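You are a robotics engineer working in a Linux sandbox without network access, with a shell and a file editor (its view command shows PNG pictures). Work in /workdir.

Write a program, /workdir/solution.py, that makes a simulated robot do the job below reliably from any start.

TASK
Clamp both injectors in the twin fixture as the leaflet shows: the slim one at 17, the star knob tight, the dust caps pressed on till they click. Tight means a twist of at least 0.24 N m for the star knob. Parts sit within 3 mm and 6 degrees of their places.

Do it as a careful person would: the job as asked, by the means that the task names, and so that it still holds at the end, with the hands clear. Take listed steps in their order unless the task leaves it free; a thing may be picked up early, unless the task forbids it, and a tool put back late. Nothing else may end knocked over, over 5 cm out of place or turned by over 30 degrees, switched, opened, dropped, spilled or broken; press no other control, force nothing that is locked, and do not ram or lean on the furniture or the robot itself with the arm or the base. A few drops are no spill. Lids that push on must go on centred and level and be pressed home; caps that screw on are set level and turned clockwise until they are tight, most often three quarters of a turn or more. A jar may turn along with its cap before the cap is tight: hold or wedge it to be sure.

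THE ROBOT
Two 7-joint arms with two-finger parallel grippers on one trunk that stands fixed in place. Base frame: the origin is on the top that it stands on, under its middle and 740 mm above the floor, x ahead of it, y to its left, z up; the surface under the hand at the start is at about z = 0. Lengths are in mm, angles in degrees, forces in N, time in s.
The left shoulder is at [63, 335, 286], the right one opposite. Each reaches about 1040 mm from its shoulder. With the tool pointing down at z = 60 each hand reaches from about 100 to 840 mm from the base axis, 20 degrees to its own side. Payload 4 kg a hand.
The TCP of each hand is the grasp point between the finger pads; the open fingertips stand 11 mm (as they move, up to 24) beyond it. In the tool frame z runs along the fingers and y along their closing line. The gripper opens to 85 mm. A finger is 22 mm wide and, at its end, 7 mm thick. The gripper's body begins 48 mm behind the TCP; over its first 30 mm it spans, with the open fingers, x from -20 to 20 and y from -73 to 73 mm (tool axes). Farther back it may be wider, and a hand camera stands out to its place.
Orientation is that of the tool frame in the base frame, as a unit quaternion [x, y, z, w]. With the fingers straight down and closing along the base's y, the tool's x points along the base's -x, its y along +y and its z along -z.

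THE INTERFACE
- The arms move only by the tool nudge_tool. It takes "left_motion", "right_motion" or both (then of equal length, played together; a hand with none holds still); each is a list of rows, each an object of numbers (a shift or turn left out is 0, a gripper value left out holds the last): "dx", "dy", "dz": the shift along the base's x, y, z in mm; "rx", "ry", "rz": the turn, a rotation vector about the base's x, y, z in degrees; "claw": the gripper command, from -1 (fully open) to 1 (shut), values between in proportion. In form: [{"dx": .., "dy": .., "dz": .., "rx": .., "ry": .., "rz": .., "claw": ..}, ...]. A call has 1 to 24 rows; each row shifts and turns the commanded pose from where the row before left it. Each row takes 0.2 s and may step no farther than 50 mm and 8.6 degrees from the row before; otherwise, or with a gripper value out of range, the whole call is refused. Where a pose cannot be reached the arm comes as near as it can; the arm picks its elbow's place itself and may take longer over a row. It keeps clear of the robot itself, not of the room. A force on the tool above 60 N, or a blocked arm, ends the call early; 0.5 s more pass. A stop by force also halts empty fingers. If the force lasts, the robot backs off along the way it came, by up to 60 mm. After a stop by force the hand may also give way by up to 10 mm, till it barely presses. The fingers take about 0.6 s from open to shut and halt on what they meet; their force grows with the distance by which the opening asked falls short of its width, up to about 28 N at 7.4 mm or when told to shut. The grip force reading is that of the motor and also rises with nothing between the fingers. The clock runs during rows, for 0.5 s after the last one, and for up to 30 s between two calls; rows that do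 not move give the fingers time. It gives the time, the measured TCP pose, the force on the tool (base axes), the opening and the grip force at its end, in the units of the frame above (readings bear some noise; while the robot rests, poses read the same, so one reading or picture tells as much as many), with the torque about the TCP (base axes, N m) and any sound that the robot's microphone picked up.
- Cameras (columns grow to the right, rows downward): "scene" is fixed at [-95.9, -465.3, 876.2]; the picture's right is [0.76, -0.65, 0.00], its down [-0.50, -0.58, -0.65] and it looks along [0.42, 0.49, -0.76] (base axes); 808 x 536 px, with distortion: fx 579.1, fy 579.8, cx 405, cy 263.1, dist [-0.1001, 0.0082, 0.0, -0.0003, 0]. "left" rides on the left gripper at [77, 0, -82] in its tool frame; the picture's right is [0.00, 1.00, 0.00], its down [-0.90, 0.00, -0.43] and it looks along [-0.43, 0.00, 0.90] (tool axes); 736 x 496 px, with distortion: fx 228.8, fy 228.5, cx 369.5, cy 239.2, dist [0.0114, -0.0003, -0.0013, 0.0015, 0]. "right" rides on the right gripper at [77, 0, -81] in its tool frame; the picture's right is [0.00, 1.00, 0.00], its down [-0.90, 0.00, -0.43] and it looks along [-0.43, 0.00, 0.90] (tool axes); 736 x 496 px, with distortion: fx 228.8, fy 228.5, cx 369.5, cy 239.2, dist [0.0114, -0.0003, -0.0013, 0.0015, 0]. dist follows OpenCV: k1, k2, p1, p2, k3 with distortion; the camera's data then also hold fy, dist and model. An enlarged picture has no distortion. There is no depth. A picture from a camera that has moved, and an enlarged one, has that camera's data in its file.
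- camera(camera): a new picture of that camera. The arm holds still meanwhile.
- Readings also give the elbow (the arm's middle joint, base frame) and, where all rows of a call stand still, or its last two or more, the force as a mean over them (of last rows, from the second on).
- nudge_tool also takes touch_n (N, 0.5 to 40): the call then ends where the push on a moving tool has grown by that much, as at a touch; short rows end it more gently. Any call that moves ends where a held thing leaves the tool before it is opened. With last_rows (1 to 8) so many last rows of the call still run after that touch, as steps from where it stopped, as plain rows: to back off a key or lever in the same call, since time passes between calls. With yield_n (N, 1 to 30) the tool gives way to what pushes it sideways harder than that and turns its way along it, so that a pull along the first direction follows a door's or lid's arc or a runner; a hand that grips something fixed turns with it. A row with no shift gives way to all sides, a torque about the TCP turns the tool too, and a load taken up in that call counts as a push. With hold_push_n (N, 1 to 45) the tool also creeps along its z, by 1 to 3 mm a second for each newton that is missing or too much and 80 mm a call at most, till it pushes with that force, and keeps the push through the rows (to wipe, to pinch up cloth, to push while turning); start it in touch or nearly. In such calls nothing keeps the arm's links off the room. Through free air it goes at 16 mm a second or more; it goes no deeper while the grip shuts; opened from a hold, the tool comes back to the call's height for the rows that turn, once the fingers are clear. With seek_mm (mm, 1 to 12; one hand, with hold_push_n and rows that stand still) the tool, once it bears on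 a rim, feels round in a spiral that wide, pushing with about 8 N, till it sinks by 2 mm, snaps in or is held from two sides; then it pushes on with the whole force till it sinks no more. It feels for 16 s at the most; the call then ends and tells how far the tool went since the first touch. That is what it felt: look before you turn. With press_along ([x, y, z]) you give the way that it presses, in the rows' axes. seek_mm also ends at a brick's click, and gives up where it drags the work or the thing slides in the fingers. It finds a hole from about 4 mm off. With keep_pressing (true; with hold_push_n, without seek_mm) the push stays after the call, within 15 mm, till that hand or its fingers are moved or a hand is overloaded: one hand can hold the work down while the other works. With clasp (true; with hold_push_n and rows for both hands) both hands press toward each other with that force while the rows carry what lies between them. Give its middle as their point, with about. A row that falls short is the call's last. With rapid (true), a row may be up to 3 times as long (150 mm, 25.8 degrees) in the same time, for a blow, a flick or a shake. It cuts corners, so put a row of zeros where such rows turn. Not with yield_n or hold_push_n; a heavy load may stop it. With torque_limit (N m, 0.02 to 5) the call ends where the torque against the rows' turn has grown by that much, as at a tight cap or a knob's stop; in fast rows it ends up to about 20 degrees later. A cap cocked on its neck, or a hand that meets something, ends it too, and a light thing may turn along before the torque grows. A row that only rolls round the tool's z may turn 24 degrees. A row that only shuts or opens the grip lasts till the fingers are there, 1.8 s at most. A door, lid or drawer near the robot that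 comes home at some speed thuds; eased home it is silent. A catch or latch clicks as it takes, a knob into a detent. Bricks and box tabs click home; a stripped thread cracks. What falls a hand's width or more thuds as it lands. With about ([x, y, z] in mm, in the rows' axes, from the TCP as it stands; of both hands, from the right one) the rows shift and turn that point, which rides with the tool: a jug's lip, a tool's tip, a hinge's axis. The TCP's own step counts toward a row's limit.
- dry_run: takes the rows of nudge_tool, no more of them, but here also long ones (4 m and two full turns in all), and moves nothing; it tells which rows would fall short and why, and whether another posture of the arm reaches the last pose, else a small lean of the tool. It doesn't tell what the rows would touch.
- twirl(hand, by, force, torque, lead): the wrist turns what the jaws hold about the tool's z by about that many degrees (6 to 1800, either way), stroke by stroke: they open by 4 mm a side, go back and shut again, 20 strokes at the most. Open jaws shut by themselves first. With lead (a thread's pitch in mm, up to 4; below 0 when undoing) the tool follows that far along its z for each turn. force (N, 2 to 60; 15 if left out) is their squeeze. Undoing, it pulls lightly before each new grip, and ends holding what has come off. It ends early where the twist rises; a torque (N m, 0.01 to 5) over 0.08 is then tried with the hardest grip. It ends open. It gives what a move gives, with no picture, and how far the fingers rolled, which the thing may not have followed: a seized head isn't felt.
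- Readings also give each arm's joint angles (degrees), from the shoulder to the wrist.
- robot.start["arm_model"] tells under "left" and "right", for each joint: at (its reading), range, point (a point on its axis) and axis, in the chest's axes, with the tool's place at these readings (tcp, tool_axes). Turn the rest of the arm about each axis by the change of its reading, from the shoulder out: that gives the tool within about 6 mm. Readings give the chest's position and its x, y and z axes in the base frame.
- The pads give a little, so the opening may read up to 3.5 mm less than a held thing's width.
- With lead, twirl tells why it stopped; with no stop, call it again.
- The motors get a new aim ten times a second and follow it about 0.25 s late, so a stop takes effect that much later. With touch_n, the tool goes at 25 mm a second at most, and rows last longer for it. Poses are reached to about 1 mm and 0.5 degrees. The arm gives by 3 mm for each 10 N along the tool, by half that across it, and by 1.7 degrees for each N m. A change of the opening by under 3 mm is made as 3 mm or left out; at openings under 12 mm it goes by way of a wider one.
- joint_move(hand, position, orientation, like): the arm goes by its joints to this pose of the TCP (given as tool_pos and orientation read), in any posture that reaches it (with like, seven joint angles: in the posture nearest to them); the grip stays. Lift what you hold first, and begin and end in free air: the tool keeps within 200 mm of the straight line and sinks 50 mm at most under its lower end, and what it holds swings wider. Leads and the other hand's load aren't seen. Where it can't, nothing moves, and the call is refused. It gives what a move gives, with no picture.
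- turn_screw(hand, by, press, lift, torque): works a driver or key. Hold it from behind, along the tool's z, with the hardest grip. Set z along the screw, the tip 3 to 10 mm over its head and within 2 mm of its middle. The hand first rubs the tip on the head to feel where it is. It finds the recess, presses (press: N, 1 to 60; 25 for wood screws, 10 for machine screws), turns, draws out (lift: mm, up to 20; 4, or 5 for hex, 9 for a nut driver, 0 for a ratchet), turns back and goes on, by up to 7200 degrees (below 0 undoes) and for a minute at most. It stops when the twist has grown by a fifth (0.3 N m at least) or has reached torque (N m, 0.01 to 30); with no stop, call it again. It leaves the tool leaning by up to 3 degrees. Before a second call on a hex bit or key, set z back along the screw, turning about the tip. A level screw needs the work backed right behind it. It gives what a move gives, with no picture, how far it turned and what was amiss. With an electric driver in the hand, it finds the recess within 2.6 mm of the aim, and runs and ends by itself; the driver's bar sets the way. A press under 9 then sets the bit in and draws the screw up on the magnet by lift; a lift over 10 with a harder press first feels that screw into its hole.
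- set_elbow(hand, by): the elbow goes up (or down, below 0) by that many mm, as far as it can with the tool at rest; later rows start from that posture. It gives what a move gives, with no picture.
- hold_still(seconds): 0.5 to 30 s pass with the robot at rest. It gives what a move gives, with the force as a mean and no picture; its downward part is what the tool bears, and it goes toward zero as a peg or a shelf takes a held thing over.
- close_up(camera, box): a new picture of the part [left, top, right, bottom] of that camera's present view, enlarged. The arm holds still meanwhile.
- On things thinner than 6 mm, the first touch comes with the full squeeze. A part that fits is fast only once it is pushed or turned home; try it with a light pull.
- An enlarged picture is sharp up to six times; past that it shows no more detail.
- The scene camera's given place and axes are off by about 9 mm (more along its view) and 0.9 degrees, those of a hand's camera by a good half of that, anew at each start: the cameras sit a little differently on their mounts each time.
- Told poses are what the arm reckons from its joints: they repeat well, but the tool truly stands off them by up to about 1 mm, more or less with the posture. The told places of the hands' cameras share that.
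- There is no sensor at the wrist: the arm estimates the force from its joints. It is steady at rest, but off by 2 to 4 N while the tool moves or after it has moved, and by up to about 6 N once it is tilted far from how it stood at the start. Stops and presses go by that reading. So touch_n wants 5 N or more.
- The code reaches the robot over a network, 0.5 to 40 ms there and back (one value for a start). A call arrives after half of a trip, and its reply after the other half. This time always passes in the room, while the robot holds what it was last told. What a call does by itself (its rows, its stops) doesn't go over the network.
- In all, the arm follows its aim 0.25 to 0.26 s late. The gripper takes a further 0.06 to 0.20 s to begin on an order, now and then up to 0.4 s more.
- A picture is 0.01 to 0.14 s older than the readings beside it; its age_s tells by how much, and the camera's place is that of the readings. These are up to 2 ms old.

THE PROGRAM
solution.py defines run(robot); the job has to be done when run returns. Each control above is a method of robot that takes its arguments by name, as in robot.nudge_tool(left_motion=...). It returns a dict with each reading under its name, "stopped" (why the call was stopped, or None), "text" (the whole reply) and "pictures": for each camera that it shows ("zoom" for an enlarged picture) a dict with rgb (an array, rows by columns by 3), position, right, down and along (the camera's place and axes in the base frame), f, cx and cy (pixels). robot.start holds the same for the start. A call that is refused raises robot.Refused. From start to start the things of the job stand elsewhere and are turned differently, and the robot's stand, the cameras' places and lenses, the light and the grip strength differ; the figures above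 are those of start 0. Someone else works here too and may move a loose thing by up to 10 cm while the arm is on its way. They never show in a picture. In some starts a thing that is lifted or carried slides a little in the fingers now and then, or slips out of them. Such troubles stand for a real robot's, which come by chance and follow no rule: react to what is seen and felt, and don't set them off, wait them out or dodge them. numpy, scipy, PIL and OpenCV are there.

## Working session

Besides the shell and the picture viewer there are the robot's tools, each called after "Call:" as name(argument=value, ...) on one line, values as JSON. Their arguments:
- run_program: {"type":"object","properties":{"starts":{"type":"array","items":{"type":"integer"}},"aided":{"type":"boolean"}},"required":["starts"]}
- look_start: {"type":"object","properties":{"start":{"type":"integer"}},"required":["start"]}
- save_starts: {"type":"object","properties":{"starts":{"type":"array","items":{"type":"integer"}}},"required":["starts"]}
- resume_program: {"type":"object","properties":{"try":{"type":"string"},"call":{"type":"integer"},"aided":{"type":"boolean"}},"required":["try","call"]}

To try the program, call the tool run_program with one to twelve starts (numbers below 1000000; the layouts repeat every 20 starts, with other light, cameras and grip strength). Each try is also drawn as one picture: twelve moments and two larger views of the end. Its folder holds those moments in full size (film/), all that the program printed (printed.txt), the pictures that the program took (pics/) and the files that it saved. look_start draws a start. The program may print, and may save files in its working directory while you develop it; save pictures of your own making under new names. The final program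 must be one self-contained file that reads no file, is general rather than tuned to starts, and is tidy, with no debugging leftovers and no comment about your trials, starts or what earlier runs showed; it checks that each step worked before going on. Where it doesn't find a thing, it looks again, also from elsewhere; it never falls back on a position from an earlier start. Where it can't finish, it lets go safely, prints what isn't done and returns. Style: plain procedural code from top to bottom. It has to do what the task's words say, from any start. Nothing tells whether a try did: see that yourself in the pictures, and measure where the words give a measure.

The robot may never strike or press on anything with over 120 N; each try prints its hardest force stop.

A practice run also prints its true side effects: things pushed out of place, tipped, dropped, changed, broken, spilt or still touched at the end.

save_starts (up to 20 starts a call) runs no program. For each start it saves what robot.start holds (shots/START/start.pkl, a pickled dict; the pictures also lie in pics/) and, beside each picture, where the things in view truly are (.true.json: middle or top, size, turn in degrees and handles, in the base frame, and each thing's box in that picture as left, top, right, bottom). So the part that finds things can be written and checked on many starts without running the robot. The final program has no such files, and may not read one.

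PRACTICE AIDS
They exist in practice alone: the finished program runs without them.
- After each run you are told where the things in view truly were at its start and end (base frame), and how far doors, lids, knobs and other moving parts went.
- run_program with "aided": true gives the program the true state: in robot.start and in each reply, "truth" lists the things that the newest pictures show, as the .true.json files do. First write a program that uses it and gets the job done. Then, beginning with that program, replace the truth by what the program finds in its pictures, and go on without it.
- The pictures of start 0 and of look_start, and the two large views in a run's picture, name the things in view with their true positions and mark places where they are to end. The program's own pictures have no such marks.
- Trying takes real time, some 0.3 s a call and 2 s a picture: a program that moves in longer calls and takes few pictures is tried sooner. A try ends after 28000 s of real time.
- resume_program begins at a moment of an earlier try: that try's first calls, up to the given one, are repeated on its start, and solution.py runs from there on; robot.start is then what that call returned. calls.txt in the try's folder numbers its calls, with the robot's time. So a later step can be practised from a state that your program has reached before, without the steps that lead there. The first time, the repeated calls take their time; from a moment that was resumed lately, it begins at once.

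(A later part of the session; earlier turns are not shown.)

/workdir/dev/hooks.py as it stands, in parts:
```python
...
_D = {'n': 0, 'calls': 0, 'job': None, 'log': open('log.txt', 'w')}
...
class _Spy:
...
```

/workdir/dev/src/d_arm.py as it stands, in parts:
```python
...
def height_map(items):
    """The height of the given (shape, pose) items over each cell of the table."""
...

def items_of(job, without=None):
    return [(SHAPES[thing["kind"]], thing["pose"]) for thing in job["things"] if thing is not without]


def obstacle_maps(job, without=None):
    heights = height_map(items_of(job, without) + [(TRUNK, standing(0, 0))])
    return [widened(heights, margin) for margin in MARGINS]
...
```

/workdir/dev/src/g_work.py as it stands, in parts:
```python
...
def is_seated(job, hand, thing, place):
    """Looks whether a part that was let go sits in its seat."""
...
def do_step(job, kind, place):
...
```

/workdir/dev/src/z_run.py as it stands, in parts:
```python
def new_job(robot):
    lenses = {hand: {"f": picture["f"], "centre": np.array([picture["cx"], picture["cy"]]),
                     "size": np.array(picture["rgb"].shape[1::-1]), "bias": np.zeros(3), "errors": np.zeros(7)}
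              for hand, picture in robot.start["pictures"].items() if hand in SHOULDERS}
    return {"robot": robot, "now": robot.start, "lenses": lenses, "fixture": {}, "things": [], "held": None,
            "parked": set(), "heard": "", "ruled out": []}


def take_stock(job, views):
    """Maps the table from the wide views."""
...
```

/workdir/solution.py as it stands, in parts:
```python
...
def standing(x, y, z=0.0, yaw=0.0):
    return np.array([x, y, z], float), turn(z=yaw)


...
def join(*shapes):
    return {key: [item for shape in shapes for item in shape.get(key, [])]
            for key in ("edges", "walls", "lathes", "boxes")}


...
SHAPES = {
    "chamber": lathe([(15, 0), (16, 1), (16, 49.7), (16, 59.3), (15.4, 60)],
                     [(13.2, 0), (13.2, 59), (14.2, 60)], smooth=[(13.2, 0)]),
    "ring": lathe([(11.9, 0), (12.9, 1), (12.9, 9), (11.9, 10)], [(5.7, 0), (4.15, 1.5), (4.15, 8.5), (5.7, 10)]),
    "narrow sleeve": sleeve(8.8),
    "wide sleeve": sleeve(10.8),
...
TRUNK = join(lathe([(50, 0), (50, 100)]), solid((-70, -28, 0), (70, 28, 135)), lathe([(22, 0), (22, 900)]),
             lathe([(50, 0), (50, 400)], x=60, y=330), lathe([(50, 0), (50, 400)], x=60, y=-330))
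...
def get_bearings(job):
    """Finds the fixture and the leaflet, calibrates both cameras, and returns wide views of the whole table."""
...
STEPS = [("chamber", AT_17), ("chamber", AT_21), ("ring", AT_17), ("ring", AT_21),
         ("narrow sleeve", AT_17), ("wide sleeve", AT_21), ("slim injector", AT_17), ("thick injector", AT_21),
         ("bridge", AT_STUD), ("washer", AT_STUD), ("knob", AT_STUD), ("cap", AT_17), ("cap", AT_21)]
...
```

```bash
cd /workdir && cat dev/src/f_parts.py dev/src/g_work.py dev/src/z_run.py dev/hooks.py dev/build.py
```

```text
# ---------------------------------------------------------------- the parts
# width: across the grip. grip: the fingertips' height over the part's foot. mouth: the foot's height where it
# first meets the fixture. seat: the foot's height when home. rim: a face that the fingertips meet before that.
# host: what it goes onto. look: colour, height, length and width of its patch in a wide view.

PARTS = {
    "chamber": {"width": 32.0, "grip": 49, "mouth": 58, "seat": 14, "host": "fixture", "look": ("blue", 30, 32, 32)},
    "ring": {"width": 25.7, "grip": 4, "mouth": 74, "seat": 43, "rim": 74, "host": "chamber",
             "look": ("copper", 7, 26, 26)},
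    "narrow sleeve": {"width": 34.8, "grip": 21, "mouth": 74, "seat": 54, "host": "chamber",
                      "look": ("red", 22, 35, 35)},
    "wide sleeve": {"width": 34.8, "grip": 21, "mouth": 74, "seat": 54, "host": "chamber",
                    "look": ("yellow", 22, 35, 35)},
    "slim injector": {"width": 13.7, "grip": 95, "mouth": 86, "seat": 35, "host": "narrow sleeve"},
    "thick injector": {"width": 13.7, "grip": 95, "mouth": 86, "seat": 35, "host": "wide sleeve"},
    "bridge": {"width": 28.0, "grip": 1.5, "mouth": 155, "seat": 123, "host": "fixture",
               "look": ("yellow", 21, 136, 28)},
    "washer": {"width": 25.2, "grip": -1, "mouth": 150, "seat": 133, "rim": 133, "host": "fixture",
               "look": ("grey", 7, 44, 38)},
    "knob": {"width": 34.1, "grip": 18, "mouth": 150, "seat": 137, "host": "fixture", "look": ("black", 24, 36, 36)},
    "cap": {"width": 18.6, "grip": 4, "mouth": 155, "seat": 141, "host": "injector", "look": ("yellow", 10, 19, 19)},
}
AT_17, AT_21, AT_STUD = BORE_OFFSET, -BORE_OFFSET, 0.0
PLACE_NAMES = {AT_17: "at 17", AT_21: "at 21", AT_STUD: "on the stud"}
STEPS = [("chamber", AT_17), ("chamber", AT_21), ("ring", AT_17), ("ring", AT_21),
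         ("narrow sleeve", AT_17), ("wide sleeve", AT_21), ("slim injector", AT_17), ("thick injector", AT_21),
         ("bridge", AT_STUD), ("washer", AT_STUD), ("knob", AT_STUD), ("cap", AT_17), ("cap", AT_21)]
HOLDERS = {
    "rack": {"parts": [("slim injector", 34, 4), ("thick injector", -34, 4)], "look": ("grey", 45, 124, 48),
             "yaws": [end + extra for end in (0, 180) for extra in (-6, -3, 0, 3, 6)]},
    "rest": {"parts": [("bridge", 0, 13)], "look": PARTS["bridge"]["look"], "yaws": (-6, -3, 0, 3, 6)},
    "perch": {"parts": [("washer", 0, 12)], "look": PARTS["washer"]["look"], "yaws": range(0, 180, 12)},
}
KNOB_YAWS = range(0, 51, 6)


def free_cells(job):
    """The cells of the table where nothing known stands."""
    taken = height_map([(SHAPES[thing["kind"]], thing["pose"]) for thing in job["things"]] + [(TRUNK, standing(0, 0))])
    free = widened(taken, 6) == 0
    for thing in job["things"]:
        if thing["kind"] == "leaflet":
            free &= away_from(compose(thing["pose"], standing(0, 200)), 460, 410) & (
                to_local(thing["pose"], TABLE)[..., 1] < 150)
    return free


def brightness(views, pose):
    """How light the upper body of a standing injector looks."""
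    spots = to_world(pose, np.outer(np.arange(56, 82, 2), UP))
    return np.mean([sample(view["log"], project(view, spots)).mean() for view in best_views(views, spots[0])])


def spot_things(job, views, wanted):
    """Adds the best match in the views for each wanted kind of holder or loose part to the known things."""
    found, free = [], free_cells(job)
    for kind in set(wanted):
        allowed = free.copy()
        for other, place in job["ruled out"]:
            if other == kind:
                allowed &= np.linalg.norm((TABLE - place)[..., :2], axis=2) > 20
        if kind in HOLDERS:
            holder = HOLDERS[kind]
            shape = join(SHAPES[kind], *[placed(SHAPES[part], x, z) for part, x, z in holder["parts"]])
            matches = candidates(views, shape, holder["look"], allowed, 7, holder["yaws"])
        else:
            matches = candidates(views, SHAPES[kind], PARTS[kind]["look"], allowed, 5, KNOB_YAWS if kind == "knob" else (0,))
        found += [(score + 0.3 * (kind in ("rest", "rack")), kind, pose) for score, pose in matches if score > 0.7]
    wanted = list(wanted)
    for _, kind, pose in sorted(found, key=lambda entry: -entry[0]):
        if kind in wanted and free_cells(job)[tuple(table_cells(pose[0]))]:
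            wanted.remove(kind)
            if kind == "rack" and np.less(*[brightness(views, compose(pose, standing(x, 0, 4))) for x in (34, -34)]):
                pose = compose(pose, standing(0, 0, 0, 180))
            job["things"].append({"kind": kind, "pose": pose})
            for part, x, z in HOLDERS.get(kind, {}).get("parts", []):
                job["things"].append({"kind": part, "pose": compose(pose, standing(x, 0, z)), "holder": kind})
    return wanted


# ---------------------------------------------------------------- planning a grip

HOVER = 60.0
SPARE_OPENING = 16.0
TOUCH = 7.0


def seat_pose(job, hand, kind, place):
    return compose(job["fixture"][hand], standing(place, 0, PARTS[kind]["seat"]))


def grip_pose(kind, pose, yaw, tilt):
    """The tool's pose for holding a standing part."""
    part = PARTS[kind]
    if kind == "bridge":
        yaw += (heading(pose[1][:, 0]) - yaw + 90) % 180 - 90
    axes, tip = pointing(yaw, tilt), fingertip(part["width"])
    position = to_world(pose, (part["grip"] + 10) * UP) - axes[:, 2] * (tip - 10)
    lowest = position[2] + axes[2, 2] * tip - 11 * abs(axes[2, 0])
    return position + max(0.0, 2.5 - lowest) * UP, axes


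def grip_choices(job, hand, thing, pose, tilt, maps, slack=0.0):
    """The ways to hold a part at a pose, best first, as (cost, yaw, the tool's pose)."""
    kind, width = thing["kind"], PARTS[thing["kind"]]["width"]
    points, choices = hand_points(width, width + SPARE_OPENING), []
    yaws = heading(pose[1][:, 0]) + np.arange(0, 360, 180 if kind == "bridge" else 10)
    for yaw in yaws:
        tool = grip_pose(kind, pose, yaw, tilt)
        cost = max(strain(hand, tool), strain(hand, shifted(tool, (HOVER + 40) * UP)))
        margin = room(maps, points, shifted(tool, slack * UP)) if cost < np.inf else 0
        if margin:
            choices.append((cost + 60 / margin, yaw, tool))
    return sorted(choices, key=lambda choice: choice[0])


def lowest_pose(job, hand, kind, place):
    """Where a part is when the fingers let it go."""
    part = PARTS[kind]
    return shifted(seat_pose(job, hand, kind, place), max(0, part.get("rim", 0) - part["grip"] - part["seat"]) * UP)


def free_spots(job, near):
    """Bare places on the table, nearest first, where a hand can take a part from straight above."""
    clear = ndimage.distance_transform_edt(free_cells(job) & job["bare"]) * CELL
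    spots = TABLE[::8, ::8][clear[::8, ::8] > 45]
    spots = [spot for spot in spots
             if any(300 < np.linalg.norm((spot - shoulder)[:2]) < 620 for shoulder in SHOULDERS.values())]
    return sorted(spots, key=lambda spot: np.linalg.norm(spot - near) - 2 * min(clear[tuple(table_cells(spot))], 90))


def plan_carry(job, thing, place):
    """Chooses a hand, its grip, and where it goes: into the seat, or else to a spot for a better grip."""
    kind, maps, plans = thing["kind"], obstacle_maps(job, thing), []
    for hand, tilt in itertools.product(SHOULDERS, (0, -10, -17, -23, -29)):
        ends = []
        picks = grip_choices(job, hand, thing, thing["pose"], tilt, maps)
        if picks and (tilt == 0 or kind not in ("ring", "knob", "bridge")):
            pose = lowest_pose(job, hand, kind, place)
            ends = [(end, None) for end in grip_choices(job, hand, thing, pose, tilt, maps, 3.0 * ("rim" in PARTS[kind]))[:1]]
        if picks and not ends and "injector" not in kind:
            for spot in free_spots(job, thing["pose"][0])[:12]:
                ends += [((cost + 40, yaw, tool), spot) for cost, yaw, tool
                         in grip_choices(job, hand, thing, standing(*spot[:2]), tilt, maps)[:1]]
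                if ends:
                    break
        for (cost, yaw, tool), (end, spot) in itertools.product(picks[:1] + picks[3:4], ends):
            plans.append({"cost": cost + end[0] + 0.7 * abs(tilt) + 3 * (hand in job["parked"]), "hand": hand,
                          "yaw": yaw, "tilt": tilt, "pick": tool, "end": end[2], "spot": spot})
    for plan in sorted(plans, key=lambda plan: plan["cost"]):
        make_way_for(job, plan["hand"])
        if can_visit(job, plan["hand"], [plan["pick"], plan["end"]]):
            return plan
    return None


# ---------------------------------------------------------------- measuring a part from close by

def screens_for(job, thing):
    return [item for item in items_of(job, thing) if np.linalg.norm((item[1][0] - thing["pose"][0])[:2]) < 150]


def measure_standing(job, hand, thing, span):
    """Looks closely for a standing part within span of where it should be, and keeps its pose if it is there."""
    kind, pose = thing["kind"], thing["pose"]
    view = take_picture(job, hand, corners_of(kind, pose, span + 4))
    shape, screens = SHAPES[kind], screens_for(job, thing)
    yaws = {"knob": KNOB_YAWS, "bridge": (-4, -2, 0, 2, 4)}.get(kind, (0,))
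    pose = search([view], shape, [adjusted(pose, np.r_[0, 0, 0, 0, 0, yaw]) for yaw in yaws],
                  grid((span, span, 0), 0.8), 0.8, screens)
    lean = 1.0 if "injector" in kind else 0.0
    pose = refine([view], shape, pose, (2, 2, 0.7, lean, lean, 3 * (len(yaws) > 1)), 0.9, screens)
    if agreement([view], shape, pose, screens)[0] < 0.42:
        return False
    thing["pose"] = pose
    return True


def measure_held(view, thing):
    """Finds how a part lies in the fingers, where it may have slid or swung. Tells whether it is there."""
    kind, tool = thing["kind"], view["tool"]
    shape, poses = SHAPES[kind], []
    pivot = (fingertip(PARTS[kind]["width"]) - 8) * UP
    for swing in (0, -4, 4, -8, 8, -13, 13, -19, 19):
        poses.append(compose(tool, compose((pivot - turn(y=swing) @ pivot, turn(y=swing)), thing["in_hand"])))
    pose = search([view], shape, poses, grid((6.4, 0.8, 8), 0.8, tool[1]), 0.8)
    spin = 2.0 if kind == "knob" else 0.7 if kind == "bridge" else 0.0
    pose = refine([view], shape, pose, (2, 1, 2, 0.5, 2, spin), 0.9, axes=tool[1])
    if agreement([view], shape, pose)[0] < 0.38:
        return False
    thing["in_hand"] = compose(inverse(tool), pose)
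    return True


def measure_target(job, view, thing, place):
    """The seat's pose, corrected by what the view shows of the part or the fixture that it lies on."""
    hand, host = view["hand"], PARTS[thing["kind"]]["host"]
    if host == "injector":
        host = "slim injector" if place == AT_17 else "thick injector"
    guess = job["fixture"][hand] if host == "fixture" else seat_pose(job, hand, host, place)
    screens = [(SHAPES[other["kind"]], other["pose"]) for other in job["things"]
               if other["kind"] != host and (other.get("seated") or other["kind"] == "fixture")]
    screens.append((SHAPES[thing["kind"]], compose(view["tool"], thing["in_hand"])))
    pose = search([view], SHAPES[host], [guess], grid((1.5, 1.5, 0), 0.5), 0.5, screens)
    pose = refine([view], SHAPES[host], pose, (0.7, 0.7, 0, 0, 0, 0), 0.7, screens)
    score, count = agreement([view], SHAPES[host], pose, screens)
    return shifted(seat_pose(job, hand, thing["kind"], place), (pose[0] - guess[0]) * (score > 0.4 and count > 30))


def is_seated(job, hand, thing, place):
    """Looks whether a part that was let go sits in its seat."""
    kind, seat = thing["kind"], seat_pose(job, hand, thing["kind"], place)
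    thing["pose"] = seat
    view = take_picture(job, hand, corners_of(kind, seat, 6))
    shape, screens = SHAPES[kind], screens_for(job, thing)
    poses = [adjusted(seat, np.r_[0, 0, 0, 0, 0, yaw]) for yaw in (KNOB_YAWS if kind == "knob" else (0,))]
    pose = search([view], shape, poses, grid((1, 1, 6), 0.5), 0.5, screens)
    pose = refine([view], shape, pose, (0.5, 0.5, 2, 1, 1, 3 * (kind in ("knob", "bridge"))), 0.7, screens)
    return agreement([view], shape, pose, screens)[0] > 0.35 and abs(pose[0][2] - seat[0][2]) < 2.5


# ---------------------------------------------------------------- handling a part

def is_holding(job, hand):
    return job["held"] is not None and abs(opening(job, hand) - PARTS[job["held"]["kind"]]["width"]) < 3


def forget(job, thing):
    job["things"] = [other for other in job["things"] if other is not thing]
    job["last seen"] = thing["pose"][0]


def let_go(job, hand, height):
    thing = job["held"]
    set_opening(job, hand, PARTS[thing["kind"]]["width"] + 10)
    job["held"] = None
    rise(job, hand, height, 20)


def pick_up(job, plan, thing):
    """Takes a standing part as planned. Forgets it if it isn't there any more."""
    hand, kind = plan["hand"], thing["kind"]
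    set_opening(job, hand, PARTS[kind]["width"] + SPARE_OPENING)
    if not travel(job, hand, shifted(plan["pick"], HOVER * UP)):
        return False
    expected = thing["pose"][0]
    if not measure_standing(job, hand, thing, 12):
        forget(job, thing)
        return False
    if np.linalg.norm(thing["pose"][0] - expected) > 7:
        return False
    goal = grip_pose(kind, thing["pose"], plan["yaw"], plan["tilt"])
    glide(job, hand, shifted(goal, (HOVER - 10) * UP))
    if not (glide(job, hand, goal, 5, touch_n=9) and measure_standing(job, hand, thing, 4)):
        rise(job, hand, HOVER)
        return False
    settle(job, hand, grip_pose(kind, thing["pose"], plan["yaw"], plan["tilt"]))
    set_opening(job, hand, 0)
    job["held"] = thing
    thing["in_hand"] = compose(inverse(tool_pose(job, hand)), thing["pose"])
    if not is_holding(job, hand):
        let_go(job, hand, HOVER)
        return False
    return rise(job, hand, 56 if "injector" in kind else 15, 8) and is_holding(job, hand)


def carrying_pose(job, hand, thing, target, height):
    """The tool's pose, turned as little as can be, that holds the part upright over a target at a height."""
    tool = tool_pose(job, hand)
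    axes = compose(tool, thing["in_hand"])[1]
    lean = np.cross(axes[:, 2], UP)
    righting = turn(*(unit(lean) * angle_between(axes[:, 2], UP)))
    if thing["kind"] == "bridge":
        righting = turn(z=(heading(target[1][:, 0]) - heading(axes[:, 0]) + 90) % 180 - 90) @ righting
    return np.r_[target[0][:2], height] - righting @ tool[1] @ thing["in_hand"][0], righting @ tool[1]


def foot_height(job, hand, thing):
    return compose(tool_pose(job, hand), thing["in_hand"])[0][2]


def set_down(job, plan, thing):
    """Stands the held part on a free spot of the table."""
    hand, spot = plan["hand"], standing(*plan["spot"][:2])
    if not travel(job, hand, shifted(plan["end"], 30 * UP)):
        return
    measure_held(take_picture(job, hand, corners_of(thing["kind"], compose(tool_pose(job, hand), thing["in_hand"]), 10)),
                 thing)
    glide(job, hand, carrying_pose(job, hand, thing, spot, 10), 10)
    glide(job, hand, carrying_pose(job, hand, thing, spot, -4), 3, touch_n=TOUCH)
    axes = compose(tool_pose(job, hand), thing["in_hand"])[1]
    thing["pose"] = standing(*spot[0][:2], 0, heading(axes[:, 0]))
    let_go(job, hand, HOVER)


def line_up(job, hand, thing, place):
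    """Measures the held part and its seat, and returns the seat's pose once the part hangs straight over it."""
    kind = thing["kind"]
    for _ in range(3):
        over = compose(tool_pose(job, hand), thing["in_hand"])
        mouth = shifted(over, (PARTS[kind]["mouth"] - over[0][2] - corners_of(kind, standing(0, 0))[:, 2].max()) * UP)
        rim = corners_of(kind, mouth, 10)
        view = take_picture(job, hand, np.r_[corners_of(kind, over, 8), rim[rim[:, 2] > rim[:, 2].max() - 20]])
        if not measure_held(view, thing):
            return None
        target = measure_target(job, view, thing, place)
        goal, tool = carrying_pose(job, hand, thing, target, over[0][2]), tool_pose(job, hand)
        if np.linalg.norm(turn_vector(goal[1] @ tool[1].T)) < 2.5 and np.linalg.norm((goal[0] - tool[0])[:2]) < 4:
            return target
        if not glide(job, hand, goal, 10):
            return None
    return None


def lower_into_seat(job, hand, thing, place):
    """Lowers the held part until it touches, and tells whether that is at the height of its seat."""
    kind, part = thing["kind"], PARTS[thing["kind"]]
    for attempt in range(3):
        target = line_up(job, hand, thing, place)
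        if target is None:
            return False
        tool = carrying_pose(job, hand, thing, target, 0)
        tips = to_world(tool, fingertip(part["width"]) * UP)[2] - 11 * abs(tool[1][2, 0])
        home = target[0][2] + (9 if kind == "knob" else max(0, part.get("rim", 0) - tips - part["seat"]))
        glide(job, hand, shifted(tool, (part["mouth"] + 10) * UP), 10)
        glide(job, hand, shifted(tool, (part["mouth"] + 4) * UP), 5)
        settle(job, hand, shifted(tool, (part["mouth"] + 4) * UP))
        for push in (TOUCH, 14.0):
            glide(job, hand, shifted(tool, (home - 4) * UP), 3, touch_n=push)
            if not is_holding(job, hand):
                return False
            if foot_height(job, hand, thing) < home + (3.0 if kind == "cap" else 1.6):
                return True
        glide(job, hand, shifted(tool, (part["mouth"] + 30) * UP), 8)
    return False


def press_cap(job, hand):
    """Pushes the held cap on until it clicks."""
    for _ in range(4):
        if job["heard"]:
            return True
        glide(job, hand, shifted(tool_pose(job, hand), -5 * UP), 1, touch_n=16)
    return bool(job["heard"])


def tighten_knob(job, hand):
    """Turns the knob down its thread until the twist is well over what counts as tight."""
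    for _ in range(6):
        job["now"] = job["robot"].twirl(hand=hand, by=720, force=15, torque=0.4, lead=1.5)
        if "torque asked" in job["now"]["text"]:
            return True
    return False


def fit_part(job, plan, thing, place):
    """Carries the held part to its seat, puts it in, and checks it there."""
    hand, kind, part = plan["hand"], thing["kind"], PARTS[thing["kind"]]
    depth = part["mouth"] + 30 - lowest_pose(job, hand, kind, place)[0][2]
    if not (travel(job, hand, shifted(plan["end"], depth * UP)) and lower_into_seat(job, hand, thing, place)):
        return False
    done = press_cap(job, hand) if kind == "cap" else tighten_knob(job, hand) if kind == "knob" else True
    let_go(job, hand, 50)
    thing["seated"] = done and is_seated(job, hand, thing, place)
    return thing["seated"]


def loose_part(job, kind):
    return next((thing for thing in job["things"] if thing["kind"] == kind and not thing.get("seated")), None)


def look_again(job, kind, hand):
    """Looks for a part round where it was last seen, then over the whole table."""
    x, y = job["last seen"][:2]
    goal = (np.array([x, y, 270.0]), tool_pose(job, hand)[1])
    set_opening(job, hand, FULLY_OPEN)
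    travel(job, hand, goal)
    if kind in PARTS and "look" in PARTS[kind] and spot_things(job, [take_picture(job, hand)], [kind]):
        spot_things(job, [survey_view(job, *stop) for stop in SURVEY], [kind])


def do_step(job, kind, place):
    hand = "left"
    for _ in range(8):
        if loose_part(job, kind) is None:
            look_again(job, kind, hand)
        thing = loose_part(job, kind)
        plan = thing and plan_carry(job, thing, place)
        if not plan:
            return False
        hand = plan["hand"]
        if pick_up(job, plan, thing):
            if plan["spot"] is not None:
                set_down(job, plan, thing)
            elif fit_part(job, plan, thing, place):
                return True
            elif not job["held"]:
                return False
        if job["held"]:
            if is_holding(job, hand):
                return False
            job["held"] = None
            thing["pose"] = tool_pose(job, hand)
            forget(job, thing)
    return False


def new_job(robot):
    lenses = {hand: {"f": picture["f"], "centre": np.array([picture["cx"], picture["cy"]]),
                     "size": np.array(picture["rgb"].shape[1::-1]), "bias": np.zeros(3), "errors": np.zeros(7)}
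              for hand, picture in robot.start["pictures"].items() if hand in SHOULDERS}
    return {"robot": robot, "now": robot.start, "lenses": lenses, "fixture": {}, "things": [], "held": None,
            "parked": set(), "heard": "", "ruled out": []}


def take_stock(job, views):
    """Maps the table from the wide views."""
    fixture = job["fixture"]["left"]
    job["things"] = [{"kind": kind, "pose": pose}
                     for kind, pose in (("fixture", fixture), ("leaflet", find_leaflet(views, fixture))) if pose]
    job["bare"] = ndimage.binary_closing(colour_map(views, "covered", 0) < 0.3) & (colour_map(views, "bare", 0) > 0.3)
    job["last seen"] = fixture[0]
    spot_things(job, views, [*HOLDERS, *[kind for kind, _ in STEPS[:6] + STEPS[10:]]])


def run(robot):
    job = new_job(robot)
    views = get_bearings(job)
    left = list(STEPS)
    if views:
        take_stock(job, views)
        while left and do_step(job, *left[0]):
            left.pop(0)
    print("Not done:", left)


# ======================= DEV HOOKS
import pickle as _pk, time as _time, sys as _sys
np.set_printoptions(precision=2, suppress=True, linewidth=220)
_D = {'n': 0, 'calls': 0, 'job': None, 'log': open('log.txt', 'w')}
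_STD = ('clock', 'tool_pos', 'orientation', 'contact_force', 'moment', 'width', 'grasp_force', 'joint angles', 'elbow', 'chest', 'joints allow', 'mean force', 'stops so far', 'truth', 'times; it has')
def _log(*a):
    j = _D['job']; print('%6.1f c%d' % (j['now']['clock'] if j else 0, _D['calls']), *a, file=_D['log']); _D['log'].flush()
class _Spy:
    def __init__(s, r): s._r = r; s.start = r.start; s.Refused = r.Refused
    def __getattr__(s, name):
        def f(**kw):
            _D['calls'] += 1
            try: r = getattr(s._r, name)(**kw)
            except s.Refused as e:
                _log('  REFUSED', name, str(e)[:300]); raise
            if r.get('truth'): _D['truth'] = r['truth']
            ex = [l[:330] for l in r['text'].split('\n') if l.strip() and not any(k in l.split(':')[0] for k in _STD)]
            if ex and name != 'close_up' and 'every row is in reach' not in ex[0]: _log('  <' + name, _sys._getframe(2).f_code.co_name, ex)
            return r
        return f
def _slim(v): return {k: ({} if k == 'fields' else x) for k, x in v.items() if k not in ('log', 'depth')}
def _wrap(name, after=None, before=None):
    if name not in globals(): return
    f = globals()[name]
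    def g(*a, **k):
        if before: before(*a, **k)
        r = f(*a, **k)
        if after: after(r, *a, **k)
        return r
    globals()[name] = g
_new_job = new_job
def new_job(robot):
    _D['job'] = _new_job(_Spy(robot)); _D['t0'] = _time.time(); return _D['job']
def _pic(v, job, hand, points=None):
    _D['n'] += 1; v['n'] = _D['n']; v['truth'] = _D.get('truth'); v['by'] = _sys._getframe(2).f_code.co_name; v['clock'] = job['now']['clock']
    _pk.dump(_slim(v), open('v%03d.pkl' % _D['n'], 'wb')); _D['view'] = v
_wrap('take_picture', _pic)
def _cal(r, job, hand, rough):
    p = job['fixture'].get(hand); L = job['lenses'][hand]
    _log('calib', hand, [v['n'] for v in r], 'bias', L['bias'], 'err', L['errors'][:6], round(L['errors'][6], 4), p and (p[0], round(heading(p[1][:, 0]), 2), [round(float(agreement([v], FIXTURE, p)[0]), 2) for v in r], [(refine([v], FIXTURE, p, (1, 1, 0, 0, 0, 0), .8)[0] - p[0])[:2] for v in r]))
_wrap('calibrate', _cal)
def _state(job): return {k: x for k, x in job.items() if k not in ('robot', 'now')}
def _bear(r, job):
    _log('bearings', r and [v['n'] for v in r], {h: round(heading(p[1][:, 0])) for h, p in job['fixture'].items()}); _pk.dump(_state(job), open('bearings.pkl', 'wb'))
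_wrap('get_bearings', _bear)
def _trav(r, job, hand, goal):
    if not r: _log('TRAVEL FAILED', hand, goal[0], tool_pose(job, hand)[0], job['now'][hand + '_joint angles'])
_wrap('travel', _trav)
_NAME={'spray chamber':'chamber','nozzle seat ring':'ring','narrow clamping sleeve':'narrow sleeve','wide clamping sleeve':'wide sleeve','slim injector':'slim injector','thick injector':'thick injector','clamp bridge':'bridge','clamp washer':'washer','inlet dust cap':'cap','star knob':'knob'}
_H={'chamber':60,'ring':10,'narrow sleeve':32,'wide sleeve':32,'slim injector':120,'thick injector':120,'bridge':10,'washer':4,'cap':16,'knob':30}
def _tr(kind, pose):
    c = to_world(pose, _H.get(kind, 0) / 2 * UP); T = _D.get('truth') or []
    T = T.get('things', []) if isinstance(T, dict) else T
    T = [t for t in T if _NAME.get(t['name']) == kind]
    if not T: return 'T-'
    t = min(T, key=lambda t: np.linalg.norm(c - t['centre']))
    return 'Terr %s tilt %s' % ((c - t['centre']).round(1), t.get('tilt'))
_agreement = agreement
def agreement(views, shape, pose, screens=()):
    r = _agreement(views, shape, pose, screens); _D['agree'] = (round(float(r[0]), 2), r[1]); _D['pose'] = pose
    by = _sys._getframe(1).f_code.co_name
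    if by.startswith(('measure', 'is_', 'find_fallen', 'examine')):
        kind = next((k for k, s in SHAPES.items() if s is shape), '?'); _D.setdefault('fits', []).append((views[0]['n'], by, kind, pose, _D['agree'], [(next((k for k, s in SHAPES.items() if s is a), None), b) for a, b in screens]))
        _pk.dump(_D['fits'], open('fits.pkl', 'wb'))
    return r
def _lean(pose): return round(float(angle_between(pose[1][:, 2], UP)), 1)
def _ms(r, job, hand, thing, span): _log('  standing v%d' % _D['n'], thing['kind'], r, _D['agree'], _D['pose'][0], _tr(thing['kind'], _D['pose']), 'vs tool', to_local(tool_pose(job, hand), _D['pose'][0])[:2])
_wrap('measure_standing', _ms)
def _mh0(view, thing): _D['ih'] = thing['in_hand']
def _mh(r, view, thing):
    ih = compose(inverse(view['tool']), _D['pose']); c = _H[thing['kind']] / 2 * UP
    _log('  held v%d' % view['n'], r, _D['agree'], 'slid', to_world(ih, c) - to_world(_D['ih'], c), 'rot', turn_vector(ih[1] @ _D['ih'][1].T), _tr(thing['kind'], _D['pose']), 'w', view['width'])
_wrap('measure_held', _mh, _mh0)
def _mt(r, job, view, thing, place): _log('  target', _D['agree'], (r[0] - seat_pose(job, view['hand'], thing['kind'], place)[0])[:2])
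_wrap('measure_target', _mt)
def _is(r, job, hand, thing, place): _log('  seated v%d' % _D['n'], r, _D['agree'], _D['pose'][0] - seat_pose(job, hand, thing['kind'], place)[0], _lean(_D['pose']), _tr(thing['kind'], _D['pose']))
_wrap('is_seated', _is)
def _pl(r, job, thing, place): _log(' plan', r and (r['hand'], 'cost', round(float(r['cost'])), 'pick', arm_coordinates(r['hand'], r['pick']).round().astype(int).tolist(), 'end', arm_coordinates(r['hand'], r['end']).round().astype(int).tolist(), r['spot']))
_wrap('plan_carry', _pl)
def _pu(r, job, plan, thing): _log(' pick', r, 'w', opening(job, plan['hand']), job['now'][plan['hand'] + '_grasp_force'], np.round(job['now'][plan['hand'] + '_joint angles']).astype(int).tolist())
_wrap('pick_up', _pu)
def _gl(r, job, hand, goal, step=30, **o):
    if o and job['held']: _log('  push', o, r, 'foot', round(foot_height(job, hand, job['held']), 1), 'xy', (tool_pose(job, hand)[0] - goal[0])[:2], 'F', job['now'][hand + '_contact_force'], 'w', opening(job, hand))
_wrap('glide', _gl)
def _st0(job, kind, place):
    _log('STEP', kind, place, 'real %d' % (_time.time() - _D['t0'])); _pk.dump((_state(job), kind, place), open('state_c%d.pkl' % _D['calls'], 'wb'))
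def _st(r, job, kind, place):
    if not r: _log('STEP FAILED', kind, place)
_wrap('do_step', _st, _st0)
def _sp(r, job, views, wanted): _log('spot', [v['n'] for v in views], 'missing', r, [(t['kind'], t['pose'][0][:2].round().astype(int).tolist()) for t in job['things'] if len(wanted) > 1 or t['kind'] in wanted])
_wrap('spot_things', _sp)
import glob,sys,ast
src=''.join(open(f).read() for f in sorted(glob.glob('/workdir/dev/src/[a-z]_*.py')))
if 'final' not in sys.argv:
    src+=open('/workdir/dev/hooks.py').read()
    for f in sys.argv[1:]: src+='\n'+open(f).read()
ast.parse(src); open('/workdir/solution.py','w').write(src); print(len(src.split('\n')),'lines')
```

```bash
cd /workdir && cat > dev/build.py <<'E'
import glob,sys,ast,base64,pickle,zlib
src=''.join(open(f).read() for f in sorted(glob.glob('/workdir/dev/src/[a-z]_*.py')))
args=sys.argv[1:]
if 'final' not in args:
    src+=open('/workdir/dev/hooks.py').read()
    if args and args[0]=='resume':
        run,call=args[1:3]; args=args[3:]
        blob=base64.b64encode(zlib.compress(open('/workdir/runs/%s/state_c%s.pkl'%(run,call),'rb').read())).decode()
        src+='''
import base64 as _b64, zlib as _zl
def _restore(robot):
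    st, kind, place = _pk.loads(_zl.decompress(_b64.b64decode(%r)))
    job = dict(_FRESH, robot=_Spy(robot), now=robot.start); job.update(st); _D['job'] = job; _D['t0'] = _time.time(); _D['calls'] = %s
    return job, list(STEPS[STEPS.index((kind, place)):])
def run(robot):
    job, left = _restore(robot)
    work_through(job, left)
    print('left', left)
'''%(blob,call)
    for f in args: src+='\n'+open(f).read()
ast.parse(src); open('/workdir/solution.py','w').write(src); print(len(src.split('\n')),'lines')
E
cat >> dev/hooks.py <<'E'
_FRESH = {}
E
python3 - <<'E'
import re
p='/workdir/dev/src/z_run.py'; s=open(p).read()
s=s[:s.index('def run(robot)')]+'''def work_through(job, steps):
    while steps and do_step(job, *steps[0]):
        steps.pop(0)


def run(robot):
    job = new_job(robot)
    views = get_bearings(job)
    left = list(STEPS)
    if views:
        take_stock(job, views)
        work_through(job, left)
    print("Not done:", left)
'''
open(p,'w').write(s)
p='/workdir/dev/src/d_arm.py'; s=open(p).read()
s=s.replace('''def items_of(job, without=None):
    return [(SHAPES[thing["kind"]], thing["pose"]) for thing in job["things"] if thing is not without]


def obstacle_maps(job, without=None):
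    heights = height_map(items_of(job, without) + [(TRUNK, standing(0, 0))])''','''def items_of(job, *without):
    return [(SHAPES[thing["kind"]], thing["pose"]) for thing in job["things"]
            if not any(thing is other for other in without)]


def obstacle_maps(job, *without):
    heights = height_map(items_of(job, *without) + [(TRUNK, standing(0, 0))])''')
open(p,'w').write(s)
p='/workdir/dev/src/g_work.py'; s=open(p).read()
s=s.replace('''    kind, maps, plans = thing["kind"], obstacle_maps(job, thing), []
''','''    kind, plans = thing["kind"], []
    maps = obstacle_maps(job, thing, *[other for other in job["things"] if kind == "cap" and other.get("seated") == place
                                       and "injector" in other["kind"]])
''')
s=s.replace('''    thing["seated"] = done and is_seated(job, hand, thing, place)
    return thing["seated"]''','''    if done and is_seated(job, hand, thing, place):
        thing["seated"] = place
    return "seated" in thing''')
s=s.replace('''not thing.get("seated")), None)''','''"seated" not in thing), None)''')
s=s.replace('''(other.get("seated") or other["kind"] == "fixture")''','''("seated" in other or other["kind"] == "fixture")''')
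open(p,'w').write(s)
E
cat dev/t7.py; python3 dev/build.py
```

```text
exec(open('/workdir/dev/vt.py').read())
d=glob.glob('/workdir/runs/'+sys.argv[1]+'*')[0]
job=pickle.load(open(d+'/bearings.pkl','rb')); job['ruled out']=[]
V=[lv(d,n,job['lenses']) for n in (1,2,3,4,5,12,13,14,15)]
t0=time.time(); take_stock(job,V); print(time.time()-t0)
for t in job['things']: print(t['kind'],t['pose'][0],round(heading(t['pose'][1][:,0])))
can_visit=lambda *a:True; make_way_for=lambda *a:None
for kind,place in STEPS:
    t0=time.time(); th=loose_part(job,kind); p=plan_carry(job,th,place)
    print(kind,p and (p['hand'],round(p['cost']),arm_coordinates(p['hand'],p['pick']).round(),arm_coordinates(p['hand'],p['end']).round(),p['spot']),round(time.time()-t0,1))
    th['seated']=True; th['pose']=seat_pose(job,'left',kind,place)
1402 lines
```

Call:
run_program(starts=[40,41,42], aided=true)

```text
start 40: the program ran to its end; ended at 225 s after 115 calls; force stops 0; side effects: none; picture: runs/015_start40/film.png
truly, at the start (base frame, mm): spray chamber middle [438.0, -52.0, 30.0], turned -85.0 degrees; nozzle seat ring middle [200.0, 387.0, 5.0], turned 33.0 degrees; narrow clamping sleeve middle [171.0, -96.0, 16.0], turned 132.0 degrees; slim injector middle [301.0, 367.0, 64.0], turned -80.0 degrees; spray chamber middle [446.0, 49.0, 30.0], turned -136.0 degrees; nozzle seat ring middle [416.0, 148.0, 5.0], turned 167.0 degrees; wide clamping sleeve middle [235.0, -213.0, 16.0], turned -107.0 degrees; thick injector middle [313.0, 300.0, 64.0], turned -80.0 degrees; clamp bridge middle [462.0, -222.0, 18.0], turned -79.0 degrees; clamp washer middle [361.0, -135.0, 14.0], turned -87.0 degrees; inlet dust cap middle [293.0, -279.0, 8.0], turned -136.0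 degrees; inlet dust cap middle [319.0, -210.0, 8.0], turned -126.0 degrees; star knob middle [378.0, -209.0, 15.0], turned 141.0 degrees; clamp rest middle [462.0, -222.0, 7.0], turned -79.0 degrees; washer perch middle [361.0, -135.0, 6.0], turned -87.0 degrees; injector fixture leaflet middle [624.0, 45.0, 133.0], turned -89.0 degrees
truly, at the end (base frame, mm): spray chamber middle [335.0, 97.0, 44.0], turned 13.0 degrees; nozzle seat ring middle [200.0, 387.0, 5.0], turned 33.0 degrees; narrow clamping sleeve middle [171.0, -96.0, 16.0], turned 132.0 degrees; slim injector middle [301.0, 367.0, 64.0], turned -80.0 degrees; spray chamber middle [335.0, -7.0, 44.0], turned 34.0 degrees; nozzle seat ring middle [335.0, 97.0, 48.0], turned 80.0 degrees; wide clamping sleeve middle [235.0, -213.0, 16.0], turned -107.0 degrees; thick injector middle [313.0, 300.0, 64.0], turned -80.0 degrees; clamp bridge middle [462.0, -222.0, 18.0], turned -79.0 degrees; clamp washer middle [361.0, -135.0, 14.0], turned -87.0 degrees; inlet dust cap middle [293.0, -279.0, 8.0], turned -136.0 degrees; inlet dust cap middle [319.0, -210.0, 8.0], turned -126.0 degrees; star knob middle [378.0, -209.0, 15.0], turned 141.0 degrees; injector rack middle [307.0, 332.0, 26.0], turned -80.0 degrees; washer perch middle [361.0, -135.0, 6.0], turned -87.0 degrees; injector fixture leaflet middle [624.0, 45.0, 133.0], turned -89.0 degrees
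Not done: [('ring', 52.0), ('ring', -52.0), ('narrow sleeve', 52.0), ('wide sleeve', -52.0), ('slim injector', 52.0), ('thick injector', -52.0), ('bridge', 0.0), ('washer', 0.0), ('knob', 0.0), ('cap', 52.0), ('cap', -52.0)]

start 41: the program crashed; ended at 154 s after 72 calls; force stops 0; side effects: none; picture: runs/015_start41/film.png
truly, at the start (base frame, mm): spray chamber middle [481.0, 71.0, 30.0], turned -99.0 degrees; nozzle seat ring middle [411.0, 239.0, 5.0], turned 33.0 degrees; narrow clamping sleeve middle [210.0, 254.0, 16.0], turned 109.0 degrees; slim injector middle [383.0, 460.0, 64.0], turned -68.0 degrees; spray chamber middle [493.0, 368.0, 30.0], turned 166.0 degrees; nozzle seat ring middle [195.0, 559.0, 5.0], turned -114.0 degrees; wide clamping sleeve middle [216.0, -254.0, 16.0], turned 109.0 degrees; thick injector middle [408.0, 397.0, 64.0], turned -68.0 degrees; clamp bridge middle [468.0, -56.0, 18.0], turned -98.0 degrees; clamp washer middle [394.0, -36.0, 14.0], turned -102.0 degrees; inlet dust cap middle [224.0, -119.0, 8.0], turned 130.0 degrees; inlet dust cap middle [333.0, -113.0, 8.0], turned -114.0 degrees; star knob middle [364.0, -166.0, 15.0], turned -48.0 degrees; injector fixture leaflet middle [628.0, 153.0, 133.0], turned -90.0 degrees; injector rack middle [396.0, 427.0, 26.0], turned -68.0 degrees; washer perch middle [394.0, -36.0, 6.0], turned -102.0 degrees
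truly, at the end (base frame, mm): spray chamber middle [335.0, 197.0, 44.0], turned 71.0 degrees; nozzle seat ring middle [411.0, 239.0, 5.0], turned 33.0 degrees; narrow clamping sleeve middle [210.0, 254.0, 16.0], turned 109.0 degrees; slim injector middle [383.0, 460.0, 64.0], turned -68.0 degrees; spray chamber middle [493.0, 368.0, 30.0], turned 166.0 degrees; nozzle seat ring middle [195.0, 559.0, 5.0], turned -114.0 degrees; wide clamping sleeve middle [216.0, -254.0, 16.0], turned 109.0 degrees; thick injector middle [408.0, 397.0, 64.0], turned -68.0 degrees; clamp bridge middle [468.0, -56.0, 18.0], turned -98.0 degrees; clamp washer middle [394.0, -36.0, 14.0], turned -102.0 degrees; inlet dust cap middle [224.0, -119.0, 8.0], turned 130.0 degrees; inlet dust cap middle [333.0, -113.0, 8.0], turned -114.0 degrees; star knob middle [364.0, -166.0, 15.0], turned -48.0 degrees; injector rack middle [396.0, 427.0, 26.0], turned -68.0 degrees; washer perch middle [394.0, -36.0, 6.0], turned -102.0 degrees; injector fixture leaflet middle [628.0, 153.0, 133.0], turned -90.0 degrees
Traceback (most recent call last):
  File "solution.py", line 1306, in run
    work_through(job, left)
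    ~~~~~~~~~~~~^^^^^^^^^^^
  File "solution.py", line 1296, in work_through
    while steps and do_step(job, *steps[0]):
                    ~~~~~~~^^^^^^^^^^^^^^^^
  File "solution.py", line 1336, in g
    r = f(*a, **k)
  File "solution.py", line 1257, in do_step
    plan = thing and plan_carry(job, thing, place)
                     ~~~~~~~~~~^^^^^^^^^^^^^^^^^^^
  File "solution.py", line 1336, in g
    r = f(*a, **k)
  File "solution.py", line 1019, in plan_carry
    make_way_for(job, plan["hand"])
    ~~~~~~~~~~~~^^^^^^^^^^^^^^^^^^^
  File "solution.py", line 723, in make_way_for
    park(job, "right" if hand == "left" else "left")
    ~~~~^^^^^^^^^^^^^^^^^^^^^^^^^^^^^^^^^^^^^^^^^^^^
  File "solution.py", line 716, in park
    arrived = travel(job, hand, PARKED[hand])
  File "solution.py", line 1336, in g
    r = f(*a, **k)
  File "solution.py", line 699, in travel
    return follow(job, hand, poses) and np.linalg.norm(tool_pose(job, hand)[0] - goal[0]) < 6
           ~~~~~~^^^^^^^^^^^^^^^^^^
  File "solution.py", line 581, in follow
    job["now"] = job["robot"].nudge_tool(**{hand + "_motion": rows[first:first + 24]}, **options)
                 ~~~~~~~~~~~~~~~~~~~~~~~^^^^^^^^^^^^^^^^^^^^^^^^^^^^^^^^^^^^^^^^^^^^^^^^^^^^^^^^^
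  File "solution.py", line 1322, in f
    try: r = getattr(s._r, name)(**kw)
             ~~~~~~~~~~~~~~~~~~~^^^^^^
Refused: row 4 steps farther than a row can; nothing moved

start 42: the program ran to its end; ended at 188 s after 90 calls; force stops 0; side effects: fx cup1 is still touched; picture: runs/015_start42/film.png
truly, at the start (base frame, mm): spray chamber middle [354.0, 489.0, 30.0], turned -60.0 degrees; nozzle seat ring middle [152.0, 174.0, 5.0], turned -79.0 degrees; narrow clamping sleeve middle [199.0, -57.0, 16.0], turned -142.0 degrees; slim injector middle [400.0, 374.0, 64.0], turned -103.0 degrees; nozzle seat ring middle [421.0, 124.0, 5.0], turned -14.0 degrees; wide clamping sleeve middle [396.0, 41.0, 16.0], turned 8.0 degrees; thick injector middle [385.0, 307.0, 64.0], turned -103.0 degrees; clamp bridge middle [385.0, -113.0, 18.0], turned -98.0 degrees; clamp washer middle [277.0, -69.0, 14.0], turned -60.0 degrees; inlet dust cap middle [239.0, -199.0, 8.0], turned -83.0 degrees; inlet dust cap middle [201.0, -234.0, 8.0], turned 104.0 degrees; star knob middle [370.0, -236.0, 15.0], turned 167.0 degrees; injector fixture leaflet middle [579.0, 95.0, 133.0], turned -90.0 degrees; injector rack middle [392.0, 339.0, 26.0], turned -103.0 degrees; clamp rest middle [385.0, -113.0, 7.0], turned -98.0 degrees; washer perch middle [277.0, -69.0, 6.0], turned -60.0 degrees
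truly, at the end (base frame, mm): spray chamber middle [285.0, 147.0, 44.0], turned -61.0 degrees; nozzle seat ring middle [152.0, 174.0, 5.0], turned -79.0 degrees; narrow clamping sleeve middle [199.0, -57.0, 16.0], turned -142.0 degrees; slim injector middle [400.0, 374.0, 64.0], turned -103.0 degrees; spray chamber middle [284.0, 49.0, 113.0], turned -160.0 degrees; nozzle seat ring middle [421.0, 124.0, 5.0], turned -14.0 degrees; wide clamping sleeve middle [396.0, 41.0, 16.0], turned 8.0 degrees; thick injector middle [385.0, 307.0, 64.0], turned -103.0 degrees; clamp bridge middle [385.0, -113.0, 18.0], turned -98.0 degrees; clamp washer middle [277.0, -69.0, 14.0], turned -60.0 degrees; inlet dust cap middle [239.0, -199.0, 8.0], turned -83.0 degrees; inlet dust cap middle [201.0, -234.0, 8.0], turned 104.0 degrees; star knob middle [370.0, -236.0, 15.0], turned 167.0 degrees; washer perch middle [277.0, -69.0, 6.0], turned -60.0 degrees; clamp rest middle [385.0, -113.0, 7.0], turned -98.0 degrees; injector fixture leaflet middle [579.0, 95.0, 133.0], turned -90.0 degrees
Not done: [('chamber', -52.0), ('ring', 52.0), ('ring', -52.0), ('narrow sleeve', 52.0), ('wide sleeve', -52.0), ('slim injector', 52.0), ('thick injector', -52.0), ('bridge', 0.0), ('washer', 0.0), ('knob', 0.0), ('cap', 52.0), ('cap', -52.0)]
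```

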